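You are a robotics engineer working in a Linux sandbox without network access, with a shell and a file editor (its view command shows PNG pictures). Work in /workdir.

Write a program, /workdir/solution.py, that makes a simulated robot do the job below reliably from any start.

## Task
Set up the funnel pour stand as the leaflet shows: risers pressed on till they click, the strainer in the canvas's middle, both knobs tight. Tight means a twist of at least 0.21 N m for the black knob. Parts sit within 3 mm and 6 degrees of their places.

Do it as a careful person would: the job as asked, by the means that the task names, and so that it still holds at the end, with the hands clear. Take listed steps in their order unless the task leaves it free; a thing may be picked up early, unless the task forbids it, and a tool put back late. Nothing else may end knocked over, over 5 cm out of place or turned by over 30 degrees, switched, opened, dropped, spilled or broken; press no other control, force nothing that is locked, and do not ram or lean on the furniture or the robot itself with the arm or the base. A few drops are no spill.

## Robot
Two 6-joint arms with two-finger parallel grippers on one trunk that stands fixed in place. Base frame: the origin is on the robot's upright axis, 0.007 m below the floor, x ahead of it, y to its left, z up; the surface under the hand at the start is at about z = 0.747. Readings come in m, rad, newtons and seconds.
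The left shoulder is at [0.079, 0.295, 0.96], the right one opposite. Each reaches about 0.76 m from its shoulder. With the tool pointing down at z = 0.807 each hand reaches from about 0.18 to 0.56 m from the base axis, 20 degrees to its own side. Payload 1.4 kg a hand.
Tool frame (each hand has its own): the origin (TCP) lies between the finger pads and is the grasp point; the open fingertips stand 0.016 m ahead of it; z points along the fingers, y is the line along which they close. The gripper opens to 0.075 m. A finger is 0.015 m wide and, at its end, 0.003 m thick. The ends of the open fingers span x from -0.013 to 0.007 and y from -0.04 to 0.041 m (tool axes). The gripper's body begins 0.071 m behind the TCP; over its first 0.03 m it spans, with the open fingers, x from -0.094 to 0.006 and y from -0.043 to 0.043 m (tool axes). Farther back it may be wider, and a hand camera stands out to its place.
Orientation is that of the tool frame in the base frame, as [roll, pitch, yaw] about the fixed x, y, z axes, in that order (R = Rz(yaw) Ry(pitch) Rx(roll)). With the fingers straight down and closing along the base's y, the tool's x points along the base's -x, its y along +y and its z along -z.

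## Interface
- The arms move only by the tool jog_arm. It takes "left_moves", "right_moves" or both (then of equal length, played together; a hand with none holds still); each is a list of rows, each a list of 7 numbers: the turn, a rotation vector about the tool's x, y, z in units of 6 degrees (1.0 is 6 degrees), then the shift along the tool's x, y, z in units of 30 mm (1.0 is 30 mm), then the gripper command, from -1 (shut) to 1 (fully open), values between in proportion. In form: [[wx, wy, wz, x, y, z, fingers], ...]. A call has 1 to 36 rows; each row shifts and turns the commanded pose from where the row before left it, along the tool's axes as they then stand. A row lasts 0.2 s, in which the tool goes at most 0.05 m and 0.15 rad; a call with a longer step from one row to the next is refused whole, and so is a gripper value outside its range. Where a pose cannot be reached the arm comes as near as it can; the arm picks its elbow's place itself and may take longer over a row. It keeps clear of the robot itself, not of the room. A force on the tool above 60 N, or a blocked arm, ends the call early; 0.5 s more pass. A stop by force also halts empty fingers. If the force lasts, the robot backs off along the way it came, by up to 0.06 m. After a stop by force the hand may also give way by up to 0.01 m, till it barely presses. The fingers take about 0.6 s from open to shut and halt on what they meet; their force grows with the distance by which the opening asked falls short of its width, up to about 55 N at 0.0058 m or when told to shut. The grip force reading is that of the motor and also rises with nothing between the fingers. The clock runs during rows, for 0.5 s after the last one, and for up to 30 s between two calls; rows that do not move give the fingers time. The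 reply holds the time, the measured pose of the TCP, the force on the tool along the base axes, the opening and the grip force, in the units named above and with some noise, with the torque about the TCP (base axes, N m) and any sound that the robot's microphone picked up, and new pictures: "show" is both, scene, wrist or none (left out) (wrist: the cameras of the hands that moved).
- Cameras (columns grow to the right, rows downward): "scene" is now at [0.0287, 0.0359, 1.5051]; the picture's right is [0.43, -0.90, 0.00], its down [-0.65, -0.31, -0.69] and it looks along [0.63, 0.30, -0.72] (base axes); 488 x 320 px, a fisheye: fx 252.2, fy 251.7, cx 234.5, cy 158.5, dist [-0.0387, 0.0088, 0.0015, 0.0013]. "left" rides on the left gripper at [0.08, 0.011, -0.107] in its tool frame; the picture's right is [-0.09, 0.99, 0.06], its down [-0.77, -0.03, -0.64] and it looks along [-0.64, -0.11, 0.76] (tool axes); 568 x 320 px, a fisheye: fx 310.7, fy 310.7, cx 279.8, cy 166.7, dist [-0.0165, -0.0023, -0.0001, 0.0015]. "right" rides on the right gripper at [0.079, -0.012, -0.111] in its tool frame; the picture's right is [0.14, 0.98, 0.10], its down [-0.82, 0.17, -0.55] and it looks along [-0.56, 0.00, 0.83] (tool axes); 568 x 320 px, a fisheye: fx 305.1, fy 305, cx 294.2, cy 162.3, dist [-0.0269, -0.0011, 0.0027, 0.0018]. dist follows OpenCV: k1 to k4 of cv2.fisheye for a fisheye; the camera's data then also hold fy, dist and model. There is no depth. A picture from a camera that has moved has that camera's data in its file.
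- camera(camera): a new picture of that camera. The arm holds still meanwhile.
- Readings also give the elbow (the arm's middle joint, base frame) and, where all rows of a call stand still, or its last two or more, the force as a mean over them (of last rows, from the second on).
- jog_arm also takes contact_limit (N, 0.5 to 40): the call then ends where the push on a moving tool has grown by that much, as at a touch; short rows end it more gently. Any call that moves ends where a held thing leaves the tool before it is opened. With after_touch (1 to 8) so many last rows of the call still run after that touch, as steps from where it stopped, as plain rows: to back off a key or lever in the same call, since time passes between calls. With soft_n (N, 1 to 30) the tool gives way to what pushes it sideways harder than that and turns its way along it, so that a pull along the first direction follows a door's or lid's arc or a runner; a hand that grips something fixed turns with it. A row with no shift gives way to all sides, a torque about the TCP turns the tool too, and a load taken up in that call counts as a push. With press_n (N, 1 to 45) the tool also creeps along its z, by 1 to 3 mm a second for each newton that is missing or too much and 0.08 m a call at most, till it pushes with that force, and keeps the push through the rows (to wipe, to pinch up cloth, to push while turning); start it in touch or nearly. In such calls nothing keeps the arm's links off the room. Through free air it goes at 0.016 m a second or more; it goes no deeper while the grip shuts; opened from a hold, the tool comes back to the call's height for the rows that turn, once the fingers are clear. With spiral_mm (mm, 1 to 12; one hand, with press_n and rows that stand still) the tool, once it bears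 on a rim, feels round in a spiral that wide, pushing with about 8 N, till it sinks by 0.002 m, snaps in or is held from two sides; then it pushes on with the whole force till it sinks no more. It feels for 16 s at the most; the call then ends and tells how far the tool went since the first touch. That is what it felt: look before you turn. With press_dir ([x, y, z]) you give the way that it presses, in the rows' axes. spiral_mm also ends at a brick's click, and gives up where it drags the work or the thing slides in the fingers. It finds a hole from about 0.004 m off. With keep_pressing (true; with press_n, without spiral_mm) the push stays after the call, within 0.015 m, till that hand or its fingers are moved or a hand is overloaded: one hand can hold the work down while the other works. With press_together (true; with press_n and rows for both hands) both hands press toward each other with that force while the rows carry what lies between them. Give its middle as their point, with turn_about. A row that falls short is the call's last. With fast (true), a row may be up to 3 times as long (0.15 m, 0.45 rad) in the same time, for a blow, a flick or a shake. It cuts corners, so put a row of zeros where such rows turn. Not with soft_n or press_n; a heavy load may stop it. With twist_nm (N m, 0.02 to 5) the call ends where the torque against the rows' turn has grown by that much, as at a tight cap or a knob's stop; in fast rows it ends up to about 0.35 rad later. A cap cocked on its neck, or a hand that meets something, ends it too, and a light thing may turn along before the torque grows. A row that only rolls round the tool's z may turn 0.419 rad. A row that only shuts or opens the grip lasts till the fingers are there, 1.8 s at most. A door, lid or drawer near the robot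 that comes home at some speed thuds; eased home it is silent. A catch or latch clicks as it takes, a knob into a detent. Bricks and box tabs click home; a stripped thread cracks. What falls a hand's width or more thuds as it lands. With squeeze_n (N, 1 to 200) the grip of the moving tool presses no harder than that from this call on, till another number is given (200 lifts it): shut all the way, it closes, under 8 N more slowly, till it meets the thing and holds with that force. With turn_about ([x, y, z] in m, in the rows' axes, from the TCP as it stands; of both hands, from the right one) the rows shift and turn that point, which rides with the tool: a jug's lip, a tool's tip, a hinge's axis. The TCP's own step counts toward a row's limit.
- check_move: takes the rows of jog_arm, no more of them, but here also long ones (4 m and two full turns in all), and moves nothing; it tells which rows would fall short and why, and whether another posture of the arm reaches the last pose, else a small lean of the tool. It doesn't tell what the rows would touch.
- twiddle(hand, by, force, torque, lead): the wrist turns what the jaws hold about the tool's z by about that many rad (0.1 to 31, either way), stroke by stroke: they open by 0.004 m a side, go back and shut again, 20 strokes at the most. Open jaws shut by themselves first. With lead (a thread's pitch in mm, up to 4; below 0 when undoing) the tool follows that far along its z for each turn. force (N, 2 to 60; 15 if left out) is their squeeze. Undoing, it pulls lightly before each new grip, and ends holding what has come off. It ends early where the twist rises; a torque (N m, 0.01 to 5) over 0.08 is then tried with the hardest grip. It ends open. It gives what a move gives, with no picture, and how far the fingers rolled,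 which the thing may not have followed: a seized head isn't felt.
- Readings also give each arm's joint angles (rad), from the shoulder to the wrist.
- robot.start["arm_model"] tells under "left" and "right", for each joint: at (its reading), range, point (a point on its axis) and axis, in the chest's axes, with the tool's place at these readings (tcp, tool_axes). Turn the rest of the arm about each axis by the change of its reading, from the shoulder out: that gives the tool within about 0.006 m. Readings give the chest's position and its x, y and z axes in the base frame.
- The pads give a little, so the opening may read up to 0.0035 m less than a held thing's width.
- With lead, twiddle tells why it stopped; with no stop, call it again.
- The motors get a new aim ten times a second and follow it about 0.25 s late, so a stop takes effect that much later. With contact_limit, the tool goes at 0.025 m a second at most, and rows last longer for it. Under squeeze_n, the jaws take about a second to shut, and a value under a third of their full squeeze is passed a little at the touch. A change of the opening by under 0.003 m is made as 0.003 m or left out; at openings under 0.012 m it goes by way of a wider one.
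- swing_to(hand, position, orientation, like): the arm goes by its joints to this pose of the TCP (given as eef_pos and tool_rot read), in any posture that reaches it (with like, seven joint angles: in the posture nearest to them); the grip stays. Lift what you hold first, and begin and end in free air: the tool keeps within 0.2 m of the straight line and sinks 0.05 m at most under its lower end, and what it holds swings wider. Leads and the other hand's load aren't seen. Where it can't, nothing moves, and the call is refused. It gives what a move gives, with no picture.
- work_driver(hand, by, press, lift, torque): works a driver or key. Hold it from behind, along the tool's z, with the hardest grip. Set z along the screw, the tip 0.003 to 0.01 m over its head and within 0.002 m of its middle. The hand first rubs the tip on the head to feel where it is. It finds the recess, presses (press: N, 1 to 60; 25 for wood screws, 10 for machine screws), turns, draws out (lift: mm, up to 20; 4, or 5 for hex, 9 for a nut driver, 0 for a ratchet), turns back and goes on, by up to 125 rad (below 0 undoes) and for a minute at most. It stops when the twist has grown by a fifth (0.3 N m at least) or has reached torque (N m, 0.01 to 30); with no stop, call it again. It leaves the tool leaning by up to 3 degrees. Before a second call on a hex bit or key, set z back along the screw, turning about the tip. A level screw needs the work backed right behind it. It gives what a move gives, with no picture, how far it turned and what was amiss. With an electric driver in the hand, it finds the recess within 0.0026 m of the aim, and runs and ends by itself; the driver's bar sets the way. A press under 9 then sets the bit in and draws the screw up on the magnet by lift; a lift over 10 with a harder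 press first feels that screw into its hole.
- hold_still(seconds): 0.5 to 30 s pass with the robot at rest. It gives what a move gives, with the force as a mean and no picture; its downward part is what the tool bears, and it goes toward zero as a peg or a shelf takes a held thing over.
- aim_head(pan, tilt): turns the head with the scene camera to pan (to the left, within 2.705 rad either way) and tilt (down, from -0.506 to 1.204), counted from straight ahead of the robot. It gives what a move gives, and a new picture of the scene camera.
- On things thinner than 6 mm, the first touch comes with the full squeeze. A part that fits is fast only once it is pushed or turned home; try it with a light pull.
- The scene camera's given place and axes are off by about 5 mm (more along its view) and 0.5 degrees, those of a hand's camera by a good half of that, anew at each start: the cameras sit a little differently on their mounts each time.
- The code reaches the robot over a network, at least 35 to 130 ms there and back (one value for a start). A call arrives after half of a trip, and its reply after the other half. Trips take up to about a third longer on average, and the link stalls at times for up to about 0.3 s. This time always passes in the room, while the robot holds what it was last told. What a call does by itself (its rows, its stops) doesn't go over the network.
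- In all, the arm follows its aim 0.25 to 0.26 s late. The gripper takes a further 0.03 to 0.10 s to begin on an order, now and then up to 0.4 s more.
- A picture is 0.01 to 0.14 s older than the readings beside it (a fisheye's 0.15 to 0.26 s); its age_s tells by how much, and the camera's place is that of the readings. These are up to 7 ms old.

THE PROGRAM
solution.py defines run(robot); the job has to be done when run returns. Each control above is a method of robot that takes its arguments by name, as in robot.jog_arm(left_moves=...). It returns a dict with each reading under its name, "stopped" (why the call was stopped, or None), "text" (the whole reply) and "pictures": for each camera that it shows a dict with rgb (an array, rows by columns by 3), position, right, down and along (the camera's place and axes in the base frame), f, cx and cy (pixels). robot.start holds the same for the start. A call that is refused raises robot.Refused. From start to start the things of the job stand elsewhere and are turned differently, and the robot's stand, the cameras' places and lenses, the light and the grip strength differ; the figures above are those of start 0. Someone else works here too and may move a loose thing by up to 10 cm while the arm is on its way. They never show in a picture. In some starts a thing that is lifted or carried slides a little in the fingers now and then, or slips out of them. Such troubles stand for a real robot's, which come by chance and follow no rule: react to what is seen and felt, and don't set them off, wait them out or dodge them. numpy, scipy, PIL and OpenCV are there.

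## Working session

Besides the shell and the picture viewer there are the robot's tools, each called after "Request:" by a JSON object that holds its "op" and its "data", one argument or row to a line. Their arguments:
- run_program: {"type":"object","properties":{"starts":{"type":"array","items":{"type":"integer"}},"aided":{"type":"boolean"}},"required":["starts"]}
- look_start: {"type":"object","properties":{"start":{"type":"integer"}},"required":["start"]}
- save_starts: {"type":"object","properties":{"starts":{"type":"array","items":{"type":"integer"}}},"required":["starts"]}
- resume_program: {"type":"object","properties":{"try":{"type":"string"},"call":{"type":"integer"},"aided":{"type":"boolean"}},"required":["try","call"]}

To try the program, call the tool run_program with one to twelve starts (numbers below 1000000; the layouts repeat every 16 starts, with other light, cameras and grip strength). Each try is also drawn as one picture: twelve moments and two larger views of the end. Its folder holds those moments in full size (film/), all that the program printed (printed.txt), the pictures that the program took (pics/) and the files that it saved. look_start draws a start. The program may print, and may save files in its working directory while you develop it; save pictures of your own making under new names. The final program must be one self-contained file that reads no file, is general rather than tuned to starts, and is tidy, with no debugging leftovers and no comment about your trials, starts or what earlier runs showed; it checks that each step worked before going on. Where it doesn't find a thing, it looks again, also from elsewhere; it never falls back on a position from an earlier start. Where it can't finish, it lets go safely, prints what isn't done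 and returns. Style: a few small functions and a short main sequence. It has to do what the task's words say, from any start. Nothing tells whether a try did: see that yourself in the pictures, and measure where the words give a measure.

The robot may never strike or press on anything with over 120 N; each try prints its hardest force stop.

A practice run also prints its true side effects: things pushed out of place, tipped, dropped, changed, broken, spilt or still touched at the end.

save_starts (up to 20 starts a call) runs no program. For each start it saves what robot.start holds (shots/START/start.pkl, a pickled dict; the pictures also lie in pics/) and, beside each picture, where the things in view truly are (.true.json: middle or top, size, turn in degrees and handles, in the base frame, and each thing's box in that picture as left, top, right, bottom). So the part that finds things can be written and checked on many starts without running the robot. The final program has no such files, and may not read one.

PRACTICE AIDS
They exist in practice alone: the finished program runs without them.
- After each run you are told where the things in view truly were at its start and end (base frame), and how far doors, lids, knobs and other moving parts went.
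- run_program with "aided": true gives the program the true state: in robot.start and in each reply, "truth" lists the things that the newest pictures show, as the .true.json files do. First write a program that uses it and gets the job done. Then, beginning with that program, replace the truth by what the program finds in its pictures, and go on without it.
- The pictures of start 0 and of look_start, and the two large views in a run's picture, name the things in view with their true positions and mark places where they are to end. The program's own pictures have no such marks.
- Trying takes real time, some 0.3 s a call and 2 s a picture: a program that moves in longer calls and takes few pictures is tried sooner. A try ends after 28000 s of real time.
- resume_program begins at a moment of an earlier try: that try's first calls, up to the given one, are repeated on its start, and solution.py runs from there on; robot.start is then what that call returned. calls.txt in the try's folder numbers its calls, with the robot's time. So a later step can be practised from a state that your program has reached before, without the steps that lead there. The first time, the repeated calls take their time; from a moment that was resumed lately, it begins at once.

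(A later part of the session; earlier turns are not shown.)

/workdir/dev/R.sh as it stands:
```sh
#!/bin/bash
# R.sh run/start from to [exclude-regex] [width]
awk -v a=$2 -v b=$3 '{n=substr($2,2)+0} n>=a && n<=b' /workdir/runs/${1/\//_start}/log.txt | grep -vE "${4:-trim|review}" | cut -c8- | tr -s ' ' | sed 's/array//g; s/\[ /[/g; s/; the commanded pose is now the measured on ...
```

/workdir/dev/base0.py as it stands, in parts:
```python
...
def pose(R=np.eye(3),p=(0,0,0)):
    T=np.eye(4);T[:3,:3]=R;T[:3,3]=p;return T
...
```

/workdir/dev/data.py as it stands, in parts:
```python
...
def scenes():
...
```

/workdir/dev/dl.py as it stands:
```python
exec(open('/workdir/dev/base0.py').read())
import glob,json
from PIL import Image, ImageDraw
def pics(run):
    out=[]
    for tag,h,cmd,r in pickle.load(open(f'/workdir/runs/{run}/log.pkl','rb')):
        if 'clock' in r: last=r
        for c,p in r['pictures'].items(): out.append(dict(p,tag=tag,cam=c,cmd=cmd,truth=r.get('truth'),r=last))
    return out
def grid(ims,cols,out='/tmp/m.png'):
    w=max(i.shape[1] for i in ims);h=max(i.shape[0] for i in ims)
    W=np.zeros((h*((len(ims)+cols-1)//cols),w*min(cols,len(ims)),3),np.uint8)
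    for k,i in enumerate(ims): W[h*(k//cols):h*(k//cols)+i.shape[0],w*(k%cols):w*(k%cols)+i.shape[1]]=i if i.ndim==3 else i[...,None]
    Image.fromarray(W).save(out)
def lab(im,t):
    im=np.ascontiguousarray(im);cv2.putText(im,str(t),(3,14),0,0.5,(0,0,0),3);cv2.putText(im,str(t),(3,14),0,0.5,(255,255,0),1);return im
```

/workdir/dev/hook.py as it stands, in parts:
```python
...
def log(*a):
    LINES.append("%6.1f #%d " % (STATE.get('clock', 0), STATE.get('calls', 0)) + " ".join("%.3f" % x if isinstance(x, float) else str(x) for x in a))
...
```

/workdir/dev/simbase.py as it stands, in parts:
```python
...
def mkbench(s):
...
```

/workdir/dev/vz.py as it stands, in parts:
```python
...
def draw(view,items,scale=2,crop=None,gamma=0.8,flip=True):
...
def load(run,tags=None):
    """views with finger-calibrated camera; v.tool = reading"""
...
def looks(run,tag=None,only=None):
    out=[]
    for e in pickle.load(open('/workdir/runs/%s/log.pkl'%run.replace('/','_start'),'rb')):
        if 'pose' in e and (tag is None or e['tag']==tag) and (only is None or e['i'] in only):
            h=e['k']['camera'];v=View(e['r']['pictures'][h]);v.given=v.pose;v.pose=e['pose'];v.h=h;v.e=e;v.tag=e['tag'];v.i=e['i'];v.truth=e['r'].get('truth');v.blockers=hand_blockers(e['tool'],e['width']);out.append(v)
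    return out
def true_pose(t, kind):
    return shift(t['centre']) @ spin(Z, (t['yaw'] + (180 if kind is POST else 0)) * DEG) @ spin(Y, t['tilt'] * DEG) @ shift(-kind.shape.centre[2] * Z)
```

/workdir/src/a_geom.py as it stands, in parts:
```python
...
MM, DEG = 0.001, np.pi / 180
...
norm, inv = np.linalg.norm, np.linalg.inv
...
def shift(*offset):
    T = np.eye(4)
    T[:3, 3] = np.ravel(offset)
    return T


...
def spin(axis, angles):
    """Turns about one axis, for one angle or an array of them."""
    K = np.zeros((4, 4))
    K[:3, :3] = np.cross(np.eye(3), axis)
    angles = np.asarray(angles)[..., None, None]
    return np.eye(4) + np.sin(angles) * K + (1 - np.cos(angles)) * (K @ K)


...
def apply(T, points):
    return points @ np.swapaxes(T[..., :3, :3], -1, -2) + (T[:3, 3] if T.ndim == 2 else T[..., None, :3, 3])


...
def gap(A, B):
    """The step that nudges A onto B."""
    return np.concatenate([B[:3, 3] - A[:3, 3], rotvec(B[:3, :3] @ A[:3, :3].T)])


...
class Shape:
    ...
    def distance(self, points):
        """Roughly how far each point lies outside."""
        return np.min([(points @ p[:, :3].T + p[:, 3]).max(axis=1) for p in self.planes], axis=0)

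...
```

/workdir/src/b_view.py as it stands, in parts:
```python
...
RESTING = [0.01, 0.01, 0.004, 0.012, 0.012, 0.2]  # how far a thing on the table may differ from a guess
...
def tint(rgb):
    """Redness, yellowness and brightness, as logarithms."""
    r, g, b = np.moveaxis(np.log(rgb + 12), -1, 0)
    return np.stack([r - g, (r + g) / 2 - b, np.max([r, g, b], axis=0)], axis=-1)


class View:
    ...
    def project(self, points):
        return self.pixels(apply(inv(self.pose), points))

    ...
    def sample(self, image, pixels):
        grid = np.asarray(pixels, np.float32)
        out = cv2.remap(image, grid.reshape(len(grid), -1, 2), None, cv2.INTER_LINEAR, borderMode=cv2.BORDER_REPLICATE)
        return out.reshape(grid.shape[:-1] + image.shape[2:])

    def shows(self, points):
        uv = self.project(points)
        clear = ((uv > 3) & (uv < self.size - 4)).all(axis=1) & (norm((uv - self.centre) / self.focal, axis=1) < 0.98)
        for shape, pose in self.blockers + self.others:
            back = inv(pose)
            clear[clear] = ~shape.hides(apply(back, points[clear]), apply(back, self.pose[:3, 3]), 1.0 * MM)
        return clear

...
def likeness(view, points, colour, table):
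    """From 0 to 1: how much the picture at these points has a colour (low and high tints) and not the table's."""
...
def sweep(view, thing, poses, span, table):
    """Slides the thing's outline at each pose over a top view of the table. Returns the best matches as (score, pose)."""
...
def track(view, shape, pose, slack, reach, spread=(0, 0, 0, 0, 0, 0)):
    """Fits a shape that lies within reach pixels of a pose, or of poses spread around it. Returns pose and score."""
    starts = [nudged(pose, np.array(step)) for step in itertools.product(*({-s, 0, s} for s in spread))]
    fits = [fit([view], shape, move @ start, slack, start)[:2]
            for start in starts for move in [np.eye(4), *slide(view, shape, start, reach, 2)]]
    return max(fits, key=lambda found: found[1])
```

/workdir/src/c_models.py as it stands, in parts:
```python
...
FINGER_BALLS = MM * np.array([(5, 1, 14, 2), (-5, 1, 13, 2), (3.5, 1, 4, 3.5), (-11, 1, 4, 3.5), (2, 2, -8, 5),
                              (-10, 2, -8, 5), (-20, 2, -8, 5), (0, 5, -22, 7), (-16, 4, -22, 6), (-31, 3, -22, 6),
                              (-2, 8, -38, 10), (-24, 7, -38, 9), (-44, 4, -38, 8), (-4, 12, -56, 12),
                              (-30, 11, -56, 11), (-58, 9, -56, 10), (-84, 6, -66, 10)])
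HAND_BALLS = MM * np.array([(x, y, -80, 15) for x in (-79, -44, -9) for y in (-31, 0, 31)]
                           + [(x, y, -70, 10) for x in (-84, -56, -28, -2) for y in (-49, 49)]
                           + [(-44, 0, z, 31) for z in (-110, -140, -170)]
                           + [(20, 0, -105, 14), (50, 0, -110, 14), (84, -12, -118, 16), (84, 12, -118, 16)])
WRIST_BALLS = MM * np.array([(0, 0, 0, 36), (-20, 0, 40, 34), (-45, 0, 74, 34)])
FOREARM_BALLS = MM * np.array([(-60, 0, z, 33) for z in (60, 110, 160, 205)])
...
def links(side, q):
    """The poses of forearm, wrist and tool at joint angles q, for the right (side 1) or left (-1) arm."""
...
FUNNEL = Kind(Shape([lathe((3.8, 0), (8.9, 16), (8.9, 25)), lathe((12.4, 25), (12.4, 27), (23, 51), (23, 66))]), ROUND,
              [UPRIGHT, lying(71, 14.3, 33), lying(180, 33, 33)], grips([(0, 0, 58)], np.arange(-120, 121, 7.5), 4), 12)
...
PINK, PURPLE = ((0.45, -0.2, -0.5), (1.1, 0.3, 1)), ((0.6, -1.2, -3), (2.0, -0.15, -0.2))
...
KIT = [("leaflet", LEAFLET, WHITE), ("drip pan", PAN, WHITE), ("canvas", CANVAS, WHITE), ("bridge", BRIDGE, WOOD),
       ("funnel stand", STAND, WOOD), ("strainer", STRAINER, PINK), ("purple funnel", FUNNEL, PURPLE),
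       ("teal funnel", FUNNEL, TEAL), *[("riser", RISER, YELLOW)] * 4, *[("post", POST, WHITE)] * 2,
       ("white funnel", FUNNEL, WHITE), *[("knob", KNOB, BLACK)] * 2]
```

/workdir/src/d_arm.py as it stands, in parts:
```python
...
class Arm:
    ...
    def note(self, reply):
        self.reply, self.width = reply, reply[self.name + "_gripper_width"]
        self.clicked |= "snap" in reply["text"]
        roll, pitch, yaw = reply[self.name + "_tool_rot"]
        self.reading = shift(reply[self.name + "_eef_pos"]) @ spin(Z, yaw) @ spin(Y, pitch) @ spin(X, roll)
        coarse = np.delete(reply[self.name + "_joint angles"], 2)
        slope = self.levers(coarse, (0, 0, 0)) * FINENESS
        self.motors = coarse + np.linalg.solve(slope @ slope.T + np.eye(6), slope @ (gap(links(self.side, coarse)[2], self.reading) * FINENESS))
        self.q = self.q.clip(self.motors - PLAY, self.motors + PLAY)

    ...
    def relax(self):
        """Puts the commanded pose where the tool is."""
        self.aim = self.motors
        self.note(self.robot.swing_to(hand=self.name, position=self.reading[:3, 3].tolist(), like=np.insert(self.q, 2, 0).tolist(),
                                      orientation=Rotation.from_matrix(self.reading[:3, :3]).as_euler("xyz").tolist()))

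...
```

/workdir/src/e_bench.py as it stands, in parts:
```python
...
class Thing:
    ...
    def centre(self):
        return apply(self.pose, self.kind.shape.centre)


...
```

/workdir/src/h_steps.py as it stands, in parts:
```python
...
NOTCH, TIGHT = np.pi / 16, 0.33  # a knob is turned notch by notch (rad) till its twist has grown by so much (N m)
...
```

```bash
cd /workdir && cat > /tmp/t.py <<'EOF'
exec(open('/workdir/dev/vz.py').read())
np.set_printoptions(precision=3,suppress=True,linewidth=200)
KINDS = dict([k[:2] for k in KIT])
ims=[]
for v in looks('047/11',only=[58,62]):
    th=Thing('purple funnel',FUNNEL,PURPLE)
    v.others=[(KINDS[n].body,p) for n,p in v.e['after'] if p is not None and n in KINDS and n!='purple funnel']
    c=[p for n,p in v.e['things'] if n=='purple funnel'][0]; c=np.r_[apply(c,FUNNEL.shape.centre)[:2],v.e['table']]
    T=true_pose([t for t in v.truth if 'purple' in t['name']][0],FUNNEL)
    p,s=track(v,FUNNEL.shape,T,RESTING,30);print('true',s,gap(T,p),c,v.pose[:3,3])
    around = c + np.mgrid[-1:1:15j, -1:1:15j, 0:1].reshape(3, -1).T * (np.r_[.12,.12, 0] + FUNNEL.shape.radius);around = around[v.shows(around)]
    table = np.median(tint(v.sample(v.rgb, v.project(around))), axis=0)
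    inside = apply(p, 0.55 * FUNNEL.shape.points + 0.45 * FUNNEL.shape.points.mean(axis=0))
    print(likeness(v,inside,PURPLE,table).mean(), np.percentile(tint(v.sample(v.rgb,v.project(inside))),[10,50,90],axis=0)-table[2]*Z,table)
    for rest in FUNNEL.rests:
        yaws = np.arange(0, 360 // 24 if abs(rest[2, 2]) > 0.99 else 360, 7.5) * DEG
        print([(round(float(s)),q[:2,3]) for s,q in sweep(v,th,shift(c)@spin(Z,yaws)@rest,(.12,.12),table)])
    ims.append(draw(v,[(FUNNEL.shape,p)],3,(p[:3,3]+.03*Z,80)))
grid(ims,2)
EOF
python3 /tmp/t.py
```

```text
true 0.6063796681597214 [ 0.005 -0.003 -0.004 -0.018  0.014 -0.05 ] [ 0.737 -0.253  0.733] [ 0.625 -0.326  0.927]
0.5610922 [[ 0.358 -0.332 -1.934]
 [ 0.582 -0.128 -0.997]
 [ 0.731  0.034 -0.845]] [0.173 0.398 4.858]
[(136, array([ 0.677, -0.244]))]
[(145, array([ 0.743, -0.178])), (143, array([ 0.754, -0.23 ])), (118, array([ 0.706, -0.271])), (117, array([ 0.705, -0.18 ])), (117, array([ 0.664, -0.19 ]))]
[(92, array([ 0.712, -0.227])), (90, array([ 0.71 , -0.213])), (85, array([ 0.686, -0.218]))]
true 0.5889074167507397 [ 0.006 -0.006 -0.003  0.008  0.018  0.022] [ 0.737 -0.253  0.733] [ 0.592 -0.206  0.913]
0.8452266 [[ 0.564 -0.607 -1.17 ]
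 [ 0.797 -0.277 -0.851]
 [ 1.079  0.007 -0.565]] [0.17  0.396 4.887]
[(156, array([ 0.675, -0.242]))]
[(151, array([ 0.772, -0.254])), (139, array([ 0.759, -0.293])), (139, array([ 0.738, -0.304])), (139, array([ 0.692, -0.223])), (129, array([ 0.754, -0.237]))]
[(92, array([ 0.702, -0.235])), (87, array([ 0.693, -0.262])), (75, array([ 0.708, -0.255])), (74, array([ 0.715, -0.247])), (71, array([ 0.722, -0.264]))]
```

```bash
cd /workdir && cat > dev/tight.py <<'EOF'
"""tight.py run/start:call ... : what was nearest on a TIGHT travel"""
exec(open('/workdir/dev/vz.py').read())
import sys
np.set_printoptions(precision=2,suppress=True,linewidth=200)
KINDS = dict([k[:2] for k in KIT])
for a in sys.argv[1:]:
    run,c=a.split(':');c=int(c);L=pickle.load(open('/workdir/runs/%s/log.pkl'%run.replace('/','_start'),'rb'));k0=L[0]['i']
    e=L[c+1-k0];h=[k for k in e['k'] if k.endswith('_moves')][0][:-6];side=1 if h=='right' else -1
    prev=[x for x in L[:c+1-k0] if h+'_joint angles' in x['r']][-1];th=[x for x in L[:c+1-k0] if 'things' in x][-1];held=th.get('held');th=th.get('after',th['things'])
    nxt=[x for x in L[c+1-k0:] if x['n']=='swing_to'][0]
    for tag,x in (('from',prev),('to',nxt)):
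        q=np.delete(x['r'][h+'_joint angles'],2);f,w,t=links(side,q);o=[]
        for nm,P,B in (('hand',t,HAND_BALLS),('fing',t,FINGER_BALLS),('wrist',w,WRIST_BALLS),('fore',f,FOREARM_BALLS)):
            for n,p in th:
                if p is not None and n in KINDS: o.append((round(float((KINDS[n].body.distance(apply(inv(p)@P,B[:,:3]))-B[:,3]).min())*1000),nm,n,p[:3,3]))
        print(a,h,held,tag,t[:3,3],t[:3,2],*sorted(o,key=lambda x:x[0])[0])
EOF
python3 dev/tight.py 047/0:1772 047/1:232 047/11:328 047/14:50 047/14:53 047/14:98 047/13:56 047/12:194 047/6:466 047/3:860; dev/R.sh 047/0 1766 1776 "trim" 150;  dev/R.sh 047/14 45 56 "trim" 150
```

```text
047/0:1772 left None from [ 0.6  -0.03  0.87] [ 0.76 -0.07 -0.65] 39 hand knob [0.51 0.08 0.89]
047/0:1772 left None to [ 0.61 -0.04  0.83] [ 0.8  -0.32 -0.5 ] 7 fing purple funnel [ 0.64 -0.04  0.75]
047/1:232 left post from [0.22 0.15 0.8 ] [ 0.02  0.45 -0.89] -5 fing post [0.23 0.28 0.77]
047/1:232 left post to [0.37 0.28 0.8 ] [ 0.38 -0.58 -0.72] 45 hand post [0.23 0.28 0.77]
047/11:328 left post from [0.33 0.39 0.79] [ 0.2   0.55 -0.81] -8 fing post [0.38 0.51 0.79]
047/11:328 left post to [0.39 0.24 0.92] [-0.01 -0.83 -0.56] 77 fing post [0.38 0.51 0.79]
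047/14:50 left None from [0.27 0.05 0.89] [-0.25 -0.5  -0.83] 113 fing bridge [0.28 0.   0.75]
047/14:50 left None to [ 0.36 -0.24  0.82] [ 0.64 -0.44 -0.63] 26 hand riser [ 0.22 -0.22  0.75]
047/14:53 left None from [ 0.36 -0.24  0.82] [ 0.64 -0.44 -0.63] 26 hand riser [ 0.22 -0.22  0.75]
047/14:53 left None to [ 0.56 -0.17  0.9 ] [ 0.83 -0.27 -0.49] 47 hand teal funnel [ 0.38 -0.19  0.74]
047/14:98 left None from [0.16 0.54 1.  ] [ 0.    0.01 -1.  ] 229 fing post [0.3  0.31 0.75]
047/14:98 left None to [0.39 0.25 0.79] [ 0.14  0.7  -0.7 ] 18 fing post [0.4  0.41 0.75]
047/13:56 left None from [ 0.22 -0.31  0.83] [-0.18 -0.73 -0.66] 33 fing purple funnel [ 0.23 -0.37  0.74]
047/13:56 left None to [ 0.26 -0.28  0.89] [ 0.23 -0.64 -0.74] 72 fing purple funnel [ 0.23 -0.37  0.74]
047/12:194 left post from [0.46 0.3  0.81] [ 0.02  0.04 -1.  ] -2 fing post [0.45 0.32 0.8 ]
047/12:194 left post to [0.36 0.17 0.81] [ 0.05  0.02 -1.  ] 32 fing bridge [ 0.38 -0.01  0.76]
047/6:466 left post from [0.32 0.49 0.8 ] [-0.04  0.   -1.  ] -7 fing post [0.31 0.53 0.79]
047/6:466 left post to [0.35 0.03 0.8 ] [ 0.06  0.07 -1.  ] 42 fing riser [0.25 0.01 0.75]
047/3:860 left None from [0.2  0.04 0.85] [-0.71 -0.28 -0.65] 45 hand drip pan [0.41 0.06 0.75]
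047/3:860 left None to [ 0.22 -0.01  0.84] [-0.74 -0.19 -0.64] 44 hand drip pan [0.41 0.06 0.75]
#1766 tight 153 0.120 [0.25, 0.24, 0.31, 0.34, 0.41, 0.87] TRUE [125.2 0.4 143. ] tilt 0 yaw -43 ERR [0.2 0.6 2.3]
#1769 DONE knob TRUE [125.2 0.4 143. ] tilt 0 yaw -43 ERR [-0.2 -0.4 1.5]
#1769 SNAP knob
#1772 review leaflet 0.637 [-2.8 3.6 1.2]
#1772 locate purple funnel 0.626 (([0.5, 1.8, 0.7]), ([0., -0., 1.]))
#1772 plan purple funnel take [0.6 1.4] put [3.1 0.1] total 3.437 spot 0 arm 1 grip 8 1.409 [0.8 -0.3 -0.5] [0.5 0.7 -0.5] [0.5 0.3 0.9]
#1772 TIGHT 3.123 (0, 0, np.float64(-0.019678321529469897))
#1775 refit purple funnel 0.547 [4.4 -2.7 4.4 -5.6 0. 82.7]
#47 review leaflet 0.491 [-4.3 2.5 0.8]
#47 locate canvas 0.631 (([-4. , 0.7, -3. ]), ([-0., -0., 1.]))
#50 review post 0.636 [-2.7 0.2 -0.2]
#50 locate bridge 0.583 (([-3.6, -0.8, -0.9]), ([-0., 0., 1.]))
#50 TIGHT 2.396 (0, 0, np.float64(-0.010718631212076312))
#53 review funnel stand 0.204 [-10.9 -6.1 1.8]
#53 locate strainer 0.573 (([5.1, 4.6, 4.7]), ([-0., 0., 1.]))
#53 TIGHT 1.854 (0, 1, np.float64(-0.007840641044417868))
#56 review leaflet 0.695 [5.4 -3.9 -1.2]
#56 locate purple funnel 0.614 (([4.4, 1.8, 0. ]), ([0., -0., 1.]))
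```

```bash
cd /workdir && ls shots | tr '\n' ' '; cat dev/data.py | head -40
```

```text
0 1 10 11 12 13 14 15 2 3 4 5 6 7 8 9 __name__='x'
exec(open('/workdir/dev/reach.py').read())
import time,sys
np.set_printoptions(precision=2,suppress=True,linewidth=220)
KINDS = {'drip pan': PAN, 'primed canvas': CANVAS, 'pink strainer': STRAINER, 'square post': POST, 'oak bridge': BRIDGE, 'purple funnel': FUNNEL, 'white funnel': FUNNEL, 'teal funnel': FUNNEL, 'yellow riser': RISER, 'black knob': KNOB, 'funnel stand': STAND}
def scenes():
    C=pickle.load(open('/workdir/dev/scenes.pkl','rb')) if os.path.exists('/workdir/dev/scenes.pkl') else {}
    n=len(C)
    for f in sorted(glob.glob('/workdir/runs/*/log.pkl')):
        run=f.split('/')[-2]
        if int(run[:3])>=13 and run not in C:
            C[run]=[(e['r']['pictures']['scene'],e['r'].get('truth')) for e in pickle.load(open(f,'rb'))[:8] if e['n']=='aim_head' and e['i']<9]
    if len(C)>n: pickle.dump(C,open('/workdir/dev/scenes.pkl','wb'))
    return {int(k.split('start')[1]):v for k,v in C.items() if v}
```

Request:
{"op": "save_starts", "data": {
  "starts": [16,17,18,19,20,21,22,23,24,25,26,27,28,29,30,31,34,39,42,55]
}}

```text
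shots/16: start.pkl, pics/000_scene.true.json, pics/000_right.true.json, pics/000_left.true.json
shots/17: start.pkl, pics/000_scene.true.json, pics/000_right.true.json, pics/000_left.true.json
shots/18: start.pkl, pics/000_scene.true.json, pics/000_right.true.json, pics/000_left.true.json
shots/19: start.pkl, pics/000_scene.true.json, pics/000_right.true.json, pics/000_left.true.json
shots/20: start.pkl, pics/000_scene.true.json, pics/000_right.true.json, pics/000_left.true.json
shots/21: start.pkl, pics/000_scene.true.json, pics/000_right.true.json, pics/000_left.true.json
shots/22: start.pkl, pics/000_scene.true.json, pics/000_right.true.json, pics/000_left.true.json
shots/23: start.pkl, pics/000_scene.true.json, pics/000_right.true.json, pics/000_left.true.json
shots/24: start.pkl, pics/000_scene.true.json, pics/000_right.true.json, pics/000_left.true.json
shots/25: start.pkl, pics/000_scene.true.json, pics/000_right.true.json, pics/000_left.true.json
shots/26: start.pkl, pics/000_scene.true.json, pics/000_right.true.json, pics/000_left.true.json
shots/27: start.pkl, pics/000_scene.true.json, pics/000_right.true.json, pics/000_left.true.json
shots/28: start.pkl, pics/000_scene.true.json, pics/000_right.true.json, pics/000_left.true.json
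shots/29: start.pkl, pics/000_scene.true.json, pics/000_right.true.json, pics/000_left.true.json
shots/30: start.pkl, pics/000_scene.true.json, pics/000_right.true.json, pics/000_left.true.json
shots/31: start.pkl, pics/000_scene.true.json, pics/000_right.true.json, pics/000_left.true.json
shots/34: start.pkl, pics/000_scene.true.json, pics/000_right.true.json, pics/000_left.true.json
shots/39: start.pkl, pics/000_scene.true.json, pics/000_right.true.json, pics/000_left.true.json
shots/42: start.pkl, pics/000_scene.true.json, pics/000_right.true.json, pics/000_left.true.json
shots/55: start.pkl, pics/000_scene.true.json, pics/000_right.true.json, pics/000_left.true.json
```

```bash
cd /workdir && python3 - <<'EOF'
import json,glob,numpy as np
def T(s):
    o={}
    for f in glob.glob(f'shots/{s}/pics/*.true.json'):
        j=json.load(open(f));j=j if isinstance(j,list) else j.get('things',j)
        for t in j:o[(t['name'],tuple(t['centre']))]=t
    return list(o.values())
for s in [16,17,18,19,20,21,22,23,24,25,26,27,28,29,30,31,34,39,42,55]:
    A,B=T(s%16),T(s);d=[]
    for t in B:
        c=[a for a in A if a['name']==t['name']]
        if c:
            a=min(c,key=lambda a:np.linalg.norm(np.subtract(a['centre'],t['centre'])[:2]));m=np.linalg.norm(np.subtract(a['centre'],t['centre'])[:2])
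            if m>.01 or abs(a.get('tilt',0)-t.get('tilt',0))>5:d.append((t['name'],round(m,2),a.get('tilt'),t.get('tilt')))
        else:d.append((t['name'],'new'))
    print(s,len(A),len(B),d)
EOF
```

```text
16 16 16 []
17 16 16 []
18 16 16 []
19 16 16 []
20 16 16 []
21 16 16 [('funnel stand', 'new')]
22 16 16 []
23 15 16 [('wooden trestle', 'new')]
24 16 16 []
25 16 16 []
26 16 16 []
27 16 16 [('wooden trestle', 'new')]
28 16 16 []
29 16 16 []
30 16 16 []
31 16 16 []
34 16 16 [('wooden rest', 'new')]
39 15 16 [('wooden trestle', 'new')]
42 16 16 []
55 15 16 [('wooden trestle', 'new')]
```

```bash
cd /workdir && cat > /tmp/t.py <<'EOF'
exec(open('/workdir/dev/simbase.py').read())
np.set_printoptions(precision=3)
o=[]
for s in range(16):
    b=mkbench(s)
    for t in b.things:
        if t.kind.grips is not None: o.append((min(np.hypot(t.centre[0]-.06,t.centre[1]-y) for y in (-.3,.3)),s,t.name,t.centre,round(b.table,3),t.pose[2,2].round(1)))
o.sort(key=lambda x:-x[0])
for x in o[:14]:print('%.3f'%x[0],*x[1:])
b=mkbench(2)
for t in b.things:
    if t.name in('post','support','canvas','drip pan'):print(t.name,t.centre,t.pose[:3,2],t.pose[:3,0])
EOF
python3 /tmp/t.py; cat dev/why.py
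```

```text
0.717 10 knob [ 0.775 -0.248  0.754] 0.746 1.0
0.714 7 knob [ 0.762 -0.432  0.748] 0.74 1.0
0.700 7 white funnel [ 0.726 -0.514  0.773] 0.74 1.0
0.664 12 strainer [ 0.723 -0.341  0.76 ] 0.748 1.0
0.663 2 white funnel [ 0.723 -0.312  0.782] 0.749 1.0
0.651 4 teal funnel [ 0.694 -0.446  0.766] 0.733 1.0
0.646 10 teal funnel [ 0.704 -0.355  0.779] 0.746 1.0
0.646 4 canvas [0.704 0.252 0.778] 0.733 1.0
0.646 2 riser [ 0.7   -0.214  0.764] 0.749 -0.0
0.634 0 purple funnel [ 0.641 -0.045  0.78 ] 0.747 1.0
0.631 7 riser [ 0.69  -0.257  0.755] 0.74 -0.0
0.630 9 knob [ 0.682 -0.4    0.753] 0.745 1.0
0.627 11 purple funnel [ 0.684 -0.239  0.764] 0.731 1.0
0.626 15 strainer [ 0.633 -0.049  0.756] 0.743 1.0
drip pan [0.591 0.04  0.766] [0. 0. 1.] [0.035 0.999 0.   ]
canvas [0.595 0.316 0.794] [0. 0. 1.] [0.122 0.993 0.   ]
post [0.399 0.198 0.759] [-0.156 -0.988  0.   ] [-0. -0. -1.]
post [0.538 0.314 0.759] [-0.156 -0.988  0.   ] [-0. -0. -1.]
support [0.595 0.316 0.775] [0. 0. 1.] [0.122 0.993 0.   ]
support [ 0.416 -0.071  0.756] [0. 0. 1.] [0.242 0.97  0.   ]
exec(open('/workdir/dev/simbase.py').read())
def why(b,th,pose):
    K=th.kind;o=[]
    for arm in b.arms:
        T=(pose@K.spins[:,None]@K.grips);op=np.broadcast_to(np.minimum(K.width(K.grips)+K.spare,OPEN),T.shape[:2]).ravel();T=T.reshape(-1,4,4)
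        ok=np.isfinite(strain(arm.joints(T)))&(T[:,2,2]<.01);ok2=ok&np.isfinite(strain(arm.joints(T@shift(-BACK*Z))))&np.isfinite(strain(arm.joints(shift(LIFT*Z)@T)))
        if not ok.any(): continue
        r,rad=arm.room(arm.joints(T[ok]),op[ok],.03,th);k=(r/np.minimum(.002+1.2*rad,.02)).min(1).argmax();j=(r[k]/np.minimum(.002+1.2*rad,.02)).argmin();who='table/trunk'
        for t in b.things:
            if t is th: continue
            p,t.pose=t.pose,None
            if arm.room(arm.joints(T[ok][k:k+1]),op[ok][k:k+1],.03,th)[0][0,j]>r[k,j]+1e-6: who=t.name
            t.pose=p
        o.append(f'{arm.name[0]} n={ok.sum()}/{ok2.sum()} cost {handholds(arm,th,pose[None],K.spins,K.grips)[0].min():.0f} room {r[k,j]*1e3:.0f} ball {j} {who} z{T[ok][k][:3,2]}')
    return o
if len(sys.argv)>2:
  for s in map(int,sys.argv[2:]):
    b=mkbench(s)
    for name,seat in seats(b):
        th=[t for t in b.named(name) if not t.placed][0]
        if name==sys.argv[1]: print(s,'take',why(b,th,th.pose),'put',why(b,th,b.pan.pose@seat))
        th.pose=b.pan.pose@seat;th.placed=True
```

Request:
{"op": "look_start", "data": {
  "start": 2
}}

```text
clock: 0.0
left_eef_pos: [0.2654, 0.0643, 0.9988]
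left_tool_rot: [-3.135, -0.002, 3.129]
left_wrist_force: [-0.4, -0.1, -0.9]
left_moment: [-0.02, -0.02, -0.05]
left_gripper_width: 0.0751
left_gripper_force: 0.0
left_joint angles: [0.756, 0.276, 0.0, 1.436, 1.428, 1.564, 0.744]
left_elbow: [0.1271, 0.237, 1.2139]
right_eef_pos: [0.319, -0.2341, 1.0042]
right_tool_rot: [3.14, 0.002, -3.135]
right_wrist_force: [-0.2, -0.4, -0.1]
right_moment: [0.04, -0.04, -0.01]
right_gripper_width: 0.0751
right_gripper_force: 0.1
right_joint angles: [0.213, 0.148, 0.0, 1.571, 1.422, 1.569, 0.206]
right_elbow: [0.1172, -0.2879, 1.221]
chest position: [0.0001, 0.0001, 0.9598]
chest axes: [[1.0, 0.0, 0.0], [0.0, 1.0, 0.0], [0.0, 0.0, 1.0]]
head pan, tilt: [-0.159, 1.101]
pictures: runs/049_start2/pics/000_scene.png, runs/049_start2/pics/000_right.png, runs/049_start2/pics/000_left.png
```

View /workdir/runs/049_start2/pics/000_scene.png

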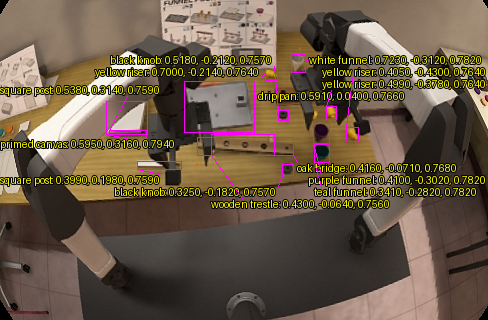

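```bash
cd /workdir && grep -l "wooden rest" shots/*/pics/*.true.json | head -3; python3 - <<'EOF'
import json,glob
n=0
for f in sorted(glob.glob('/workdir/shots/*/pics/*.true.json')):
    j=json.load(open(f));j=j if isinstance(j,list) else j.get('things',j)
    r=[t for t in j if t['name']=='wooden rest'];c=[t for t in j if 'canvas' in t['name']]
    if r and c and n<4: n+=1;print(f[15:20],{k:v for k,v in r[0].items() if k in('centre','size','yaw')},c[0]['centre'],c[0]['yaw'])
EOF
cp -r src /tmp/src_bak3
```

```text
shots/13/pics/000_left.true.json
shots/13/pics/000_right.true.json
shots/13/pics/000_scene.true.json
13/pi {'centre': [0.456, 0.304, 0.761], 'size': [0.07, 0.07, 0.05], 'yaw': -106.0} [0.447, 0.299, 0.781] 157.0
13/pi {'centre': [0.456, 0.304, 0.761], 'size': [0.07, 0.07, 0.05], 'yaw': -106.0} [0.447, 0.299, 0.781] 157.0
13/pi {'centre': [0.456, 0.304, 0.761], 'size': [0.07, 0.07, 0.05], 'yaw': -106.0} [0.447, 0.299, 0.781] 157.0
29/pi {'centre': [0.456, 0.304, 0.761], 'size': [0.07, 0.07, 0.05], 'yaw': -106.0} [0.447, 0.299, 0.781] 157.0
```

```bash
cd /workdir && python3 - <<'EOF'
import json,glob,numpy as np,pickle
seen={}
def add(s,j):
    r=[t for t in j if t['name']=='wooden rest'];c=[t for t in j if 'canvas' in t['name']]
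    if r and c: seen[s%16]=(r[0]['centre'],r[0]['size'],r[0]['yaw'],(np.subtract(r[0]['centre'],c[0]['centre'])*1000).round(),(r[0]['yaw']-c[0]['yaw']+45)%90-45)
for f in sorted(glob.glob('/workdir/shots/*/pics/*.true.json')):
    j=json.load(open(f));j=j if isinstance(j,list) else j.get('things',j);add(int(f.split('/')[3]),j)
for k,v in pickle.load(open('dev/scenes.pkl','rb')).items():
    for p,t in v:
        if t: add(int(k.split('start')[1]),t)
for s in sorted(seen):print(s,*seen[s])
EOF
```

```text
0 [0.478, 0.46, 0.772] [0.07, 0.07, 0.05] -88.0 [-12.  -3. -20.] 0.0
2 [0.596, 0.304, 0.774] [0.07, 0.07, 0.05] -94.0 [  1. -12. -20.] 3.0
3 [0.398, 0.365, 0.766] [0.07, 0.07, 0.05] -103.0 [  8.  -1. -20.] 3.0
5 [0.499, 0.38, 0.76] [0.07, 0.07, 0.05] -105.0 [-12.  -6. -20.] 1.0
6 [0.429, 0.474, 0.763] [0.07, 0.07, 0.05] -82.0 [  0.   0. -20.] 26.0
11 [0.415, 0.386, 0.756] [0.07, 0.07, 0.05] -76.0 [ -6.   3. -20.] -3.0
13 [0.456, 0.304, 0.761] [0.07, 0.07, 0.05] -106.0 [  9.   5. -20.] 7.0
15 [0.441, 0.348, 0.768] [0.07, 0.07, 0.05] -46.0 [  0.   0. -20.] -38.0
```

```bash
cd /workdir && grep -h " tight " runs/047_start*/log.txt | awk '{$1="";$2="";$3="";print}' | cut -c1-100
```

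```text
   148 0.130 [0.11, 0.13, 0.13, 0.16, 0.36, 0.52] TRUE [-125.2 -0.4 143. ] tilt 0 yaw 121 ERR [ 1. -
   153 0.120 [0.25, 0.24, 0.31, 0.34, 0.41, 0.87] TRUE [125.2 0.4 143. ] tilt 0 yaw -43 ERR [0.2 0.6
   144 0.130 [0.14, 0.2, 0.23, 0.31, 0.43, 0.66] TRUE [122.7 0.2 149. ] tilt 1 yaw -64 ERR [ 6.1 3.5
   151 0.150 [0.19, 0.22, 0.2, 0.24, 0.35, 0.56] TRUE [-124.9 -2. 143. ] tilt 0 yaw 107 ERR [1.1 0.7
   144 0.100 [0.1, 0.15, 0.13, 0.22, 0.36, 0.55] TRUE [125. 2. 143.] tilt 0 yaw -132 ERR [ 0.4 -3.2 
   144 0.110 [0.1, 0.16, 0.15, 0.22, 0.43, 0.62] TRUE [-125. -1. 144.] tilt 0 yaw 70 ERR [-0.4 1.6 -
   152 0.150 [0.15, 0.17, 0.18, 0.22, 0.39, 0.63] TRUE [125.9 -0.3 143. ] tilt 0 yaw 51 ERR [ 1.3 -1
   151 0.160 [0.18, 0.14, 0.19, 0.15, 0.27, 0.51] TRUE [-125. -0.8 143. ] tilt 0 yaw 81 ERR [ 0. -0.
   143 0.120 [0.13, 0.15, 0.18, 0.22, 0.4, 0.63] TRUE [127. 0.2 143. ] tilt 1 yaw -164 ERR [-2.2 2. 
   151 0.120 [0.11, 0.15, 0.11, 0.14, 0.27, 0.49] TRUE [-124. -0.2 143. ] tilt 0 yaw -53 ERR [-0.8 0
   148 0.130 [0.13, 0.13, 0.19, 0.27, 0.43, 0.63] TRUE [125.1 1.5 143. ] tilt 1 yaw -176 ERR [-1.5 0
   144 0.120 [0.17, 0.16, 0.18, 0.25, 0.27, 0.46] TRUE [-124.1 -0.5 145. ] tilt 1 yaw 117 ERR [-2. -
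   152 0.150 [0.16, 0.16, 0.25, 0.25, 0.45, 0.65] TRUE [125.3 0.1 143. ] tilt 0 yaw 161 ERR [ 0.8 -1
   143 0.120 [0.11, 0.11, 0.16, 0.16, 0.26, 0.46] TRUE [-125.3 -0.1 144. ] tilt 0 yaw -9 ERR [-0.4 1
   144 0.120 [0.11, 0.13, 0.14, 0.21, 0.4, 0.64] TRUE [125. -0.2 143. ] tilt 1 yaw 139 ERR [1. 0.4 1
   152 0.130 [0.15, 0.12, 0.14, 0.2, 0.41, 0.63] TRUE [-125. -0.8 143. ] tilt 0 yaw 29 ERR [ 1.5 -1.
   147 0.150 [0.14, 0.13, 0.15, 0.26, 0.31, 0.49] TRUE [124.7 -0.4 143. ] tilt 0 yaw 125 ERR [ 1.2 -
   151 0.170 [0.18, 0.19, 0.24, 0.22, 0.41, 0.57] TRUE [-124.5 -0.8 143. ] tilt 0 yaw -100 ERR [-2.2
```

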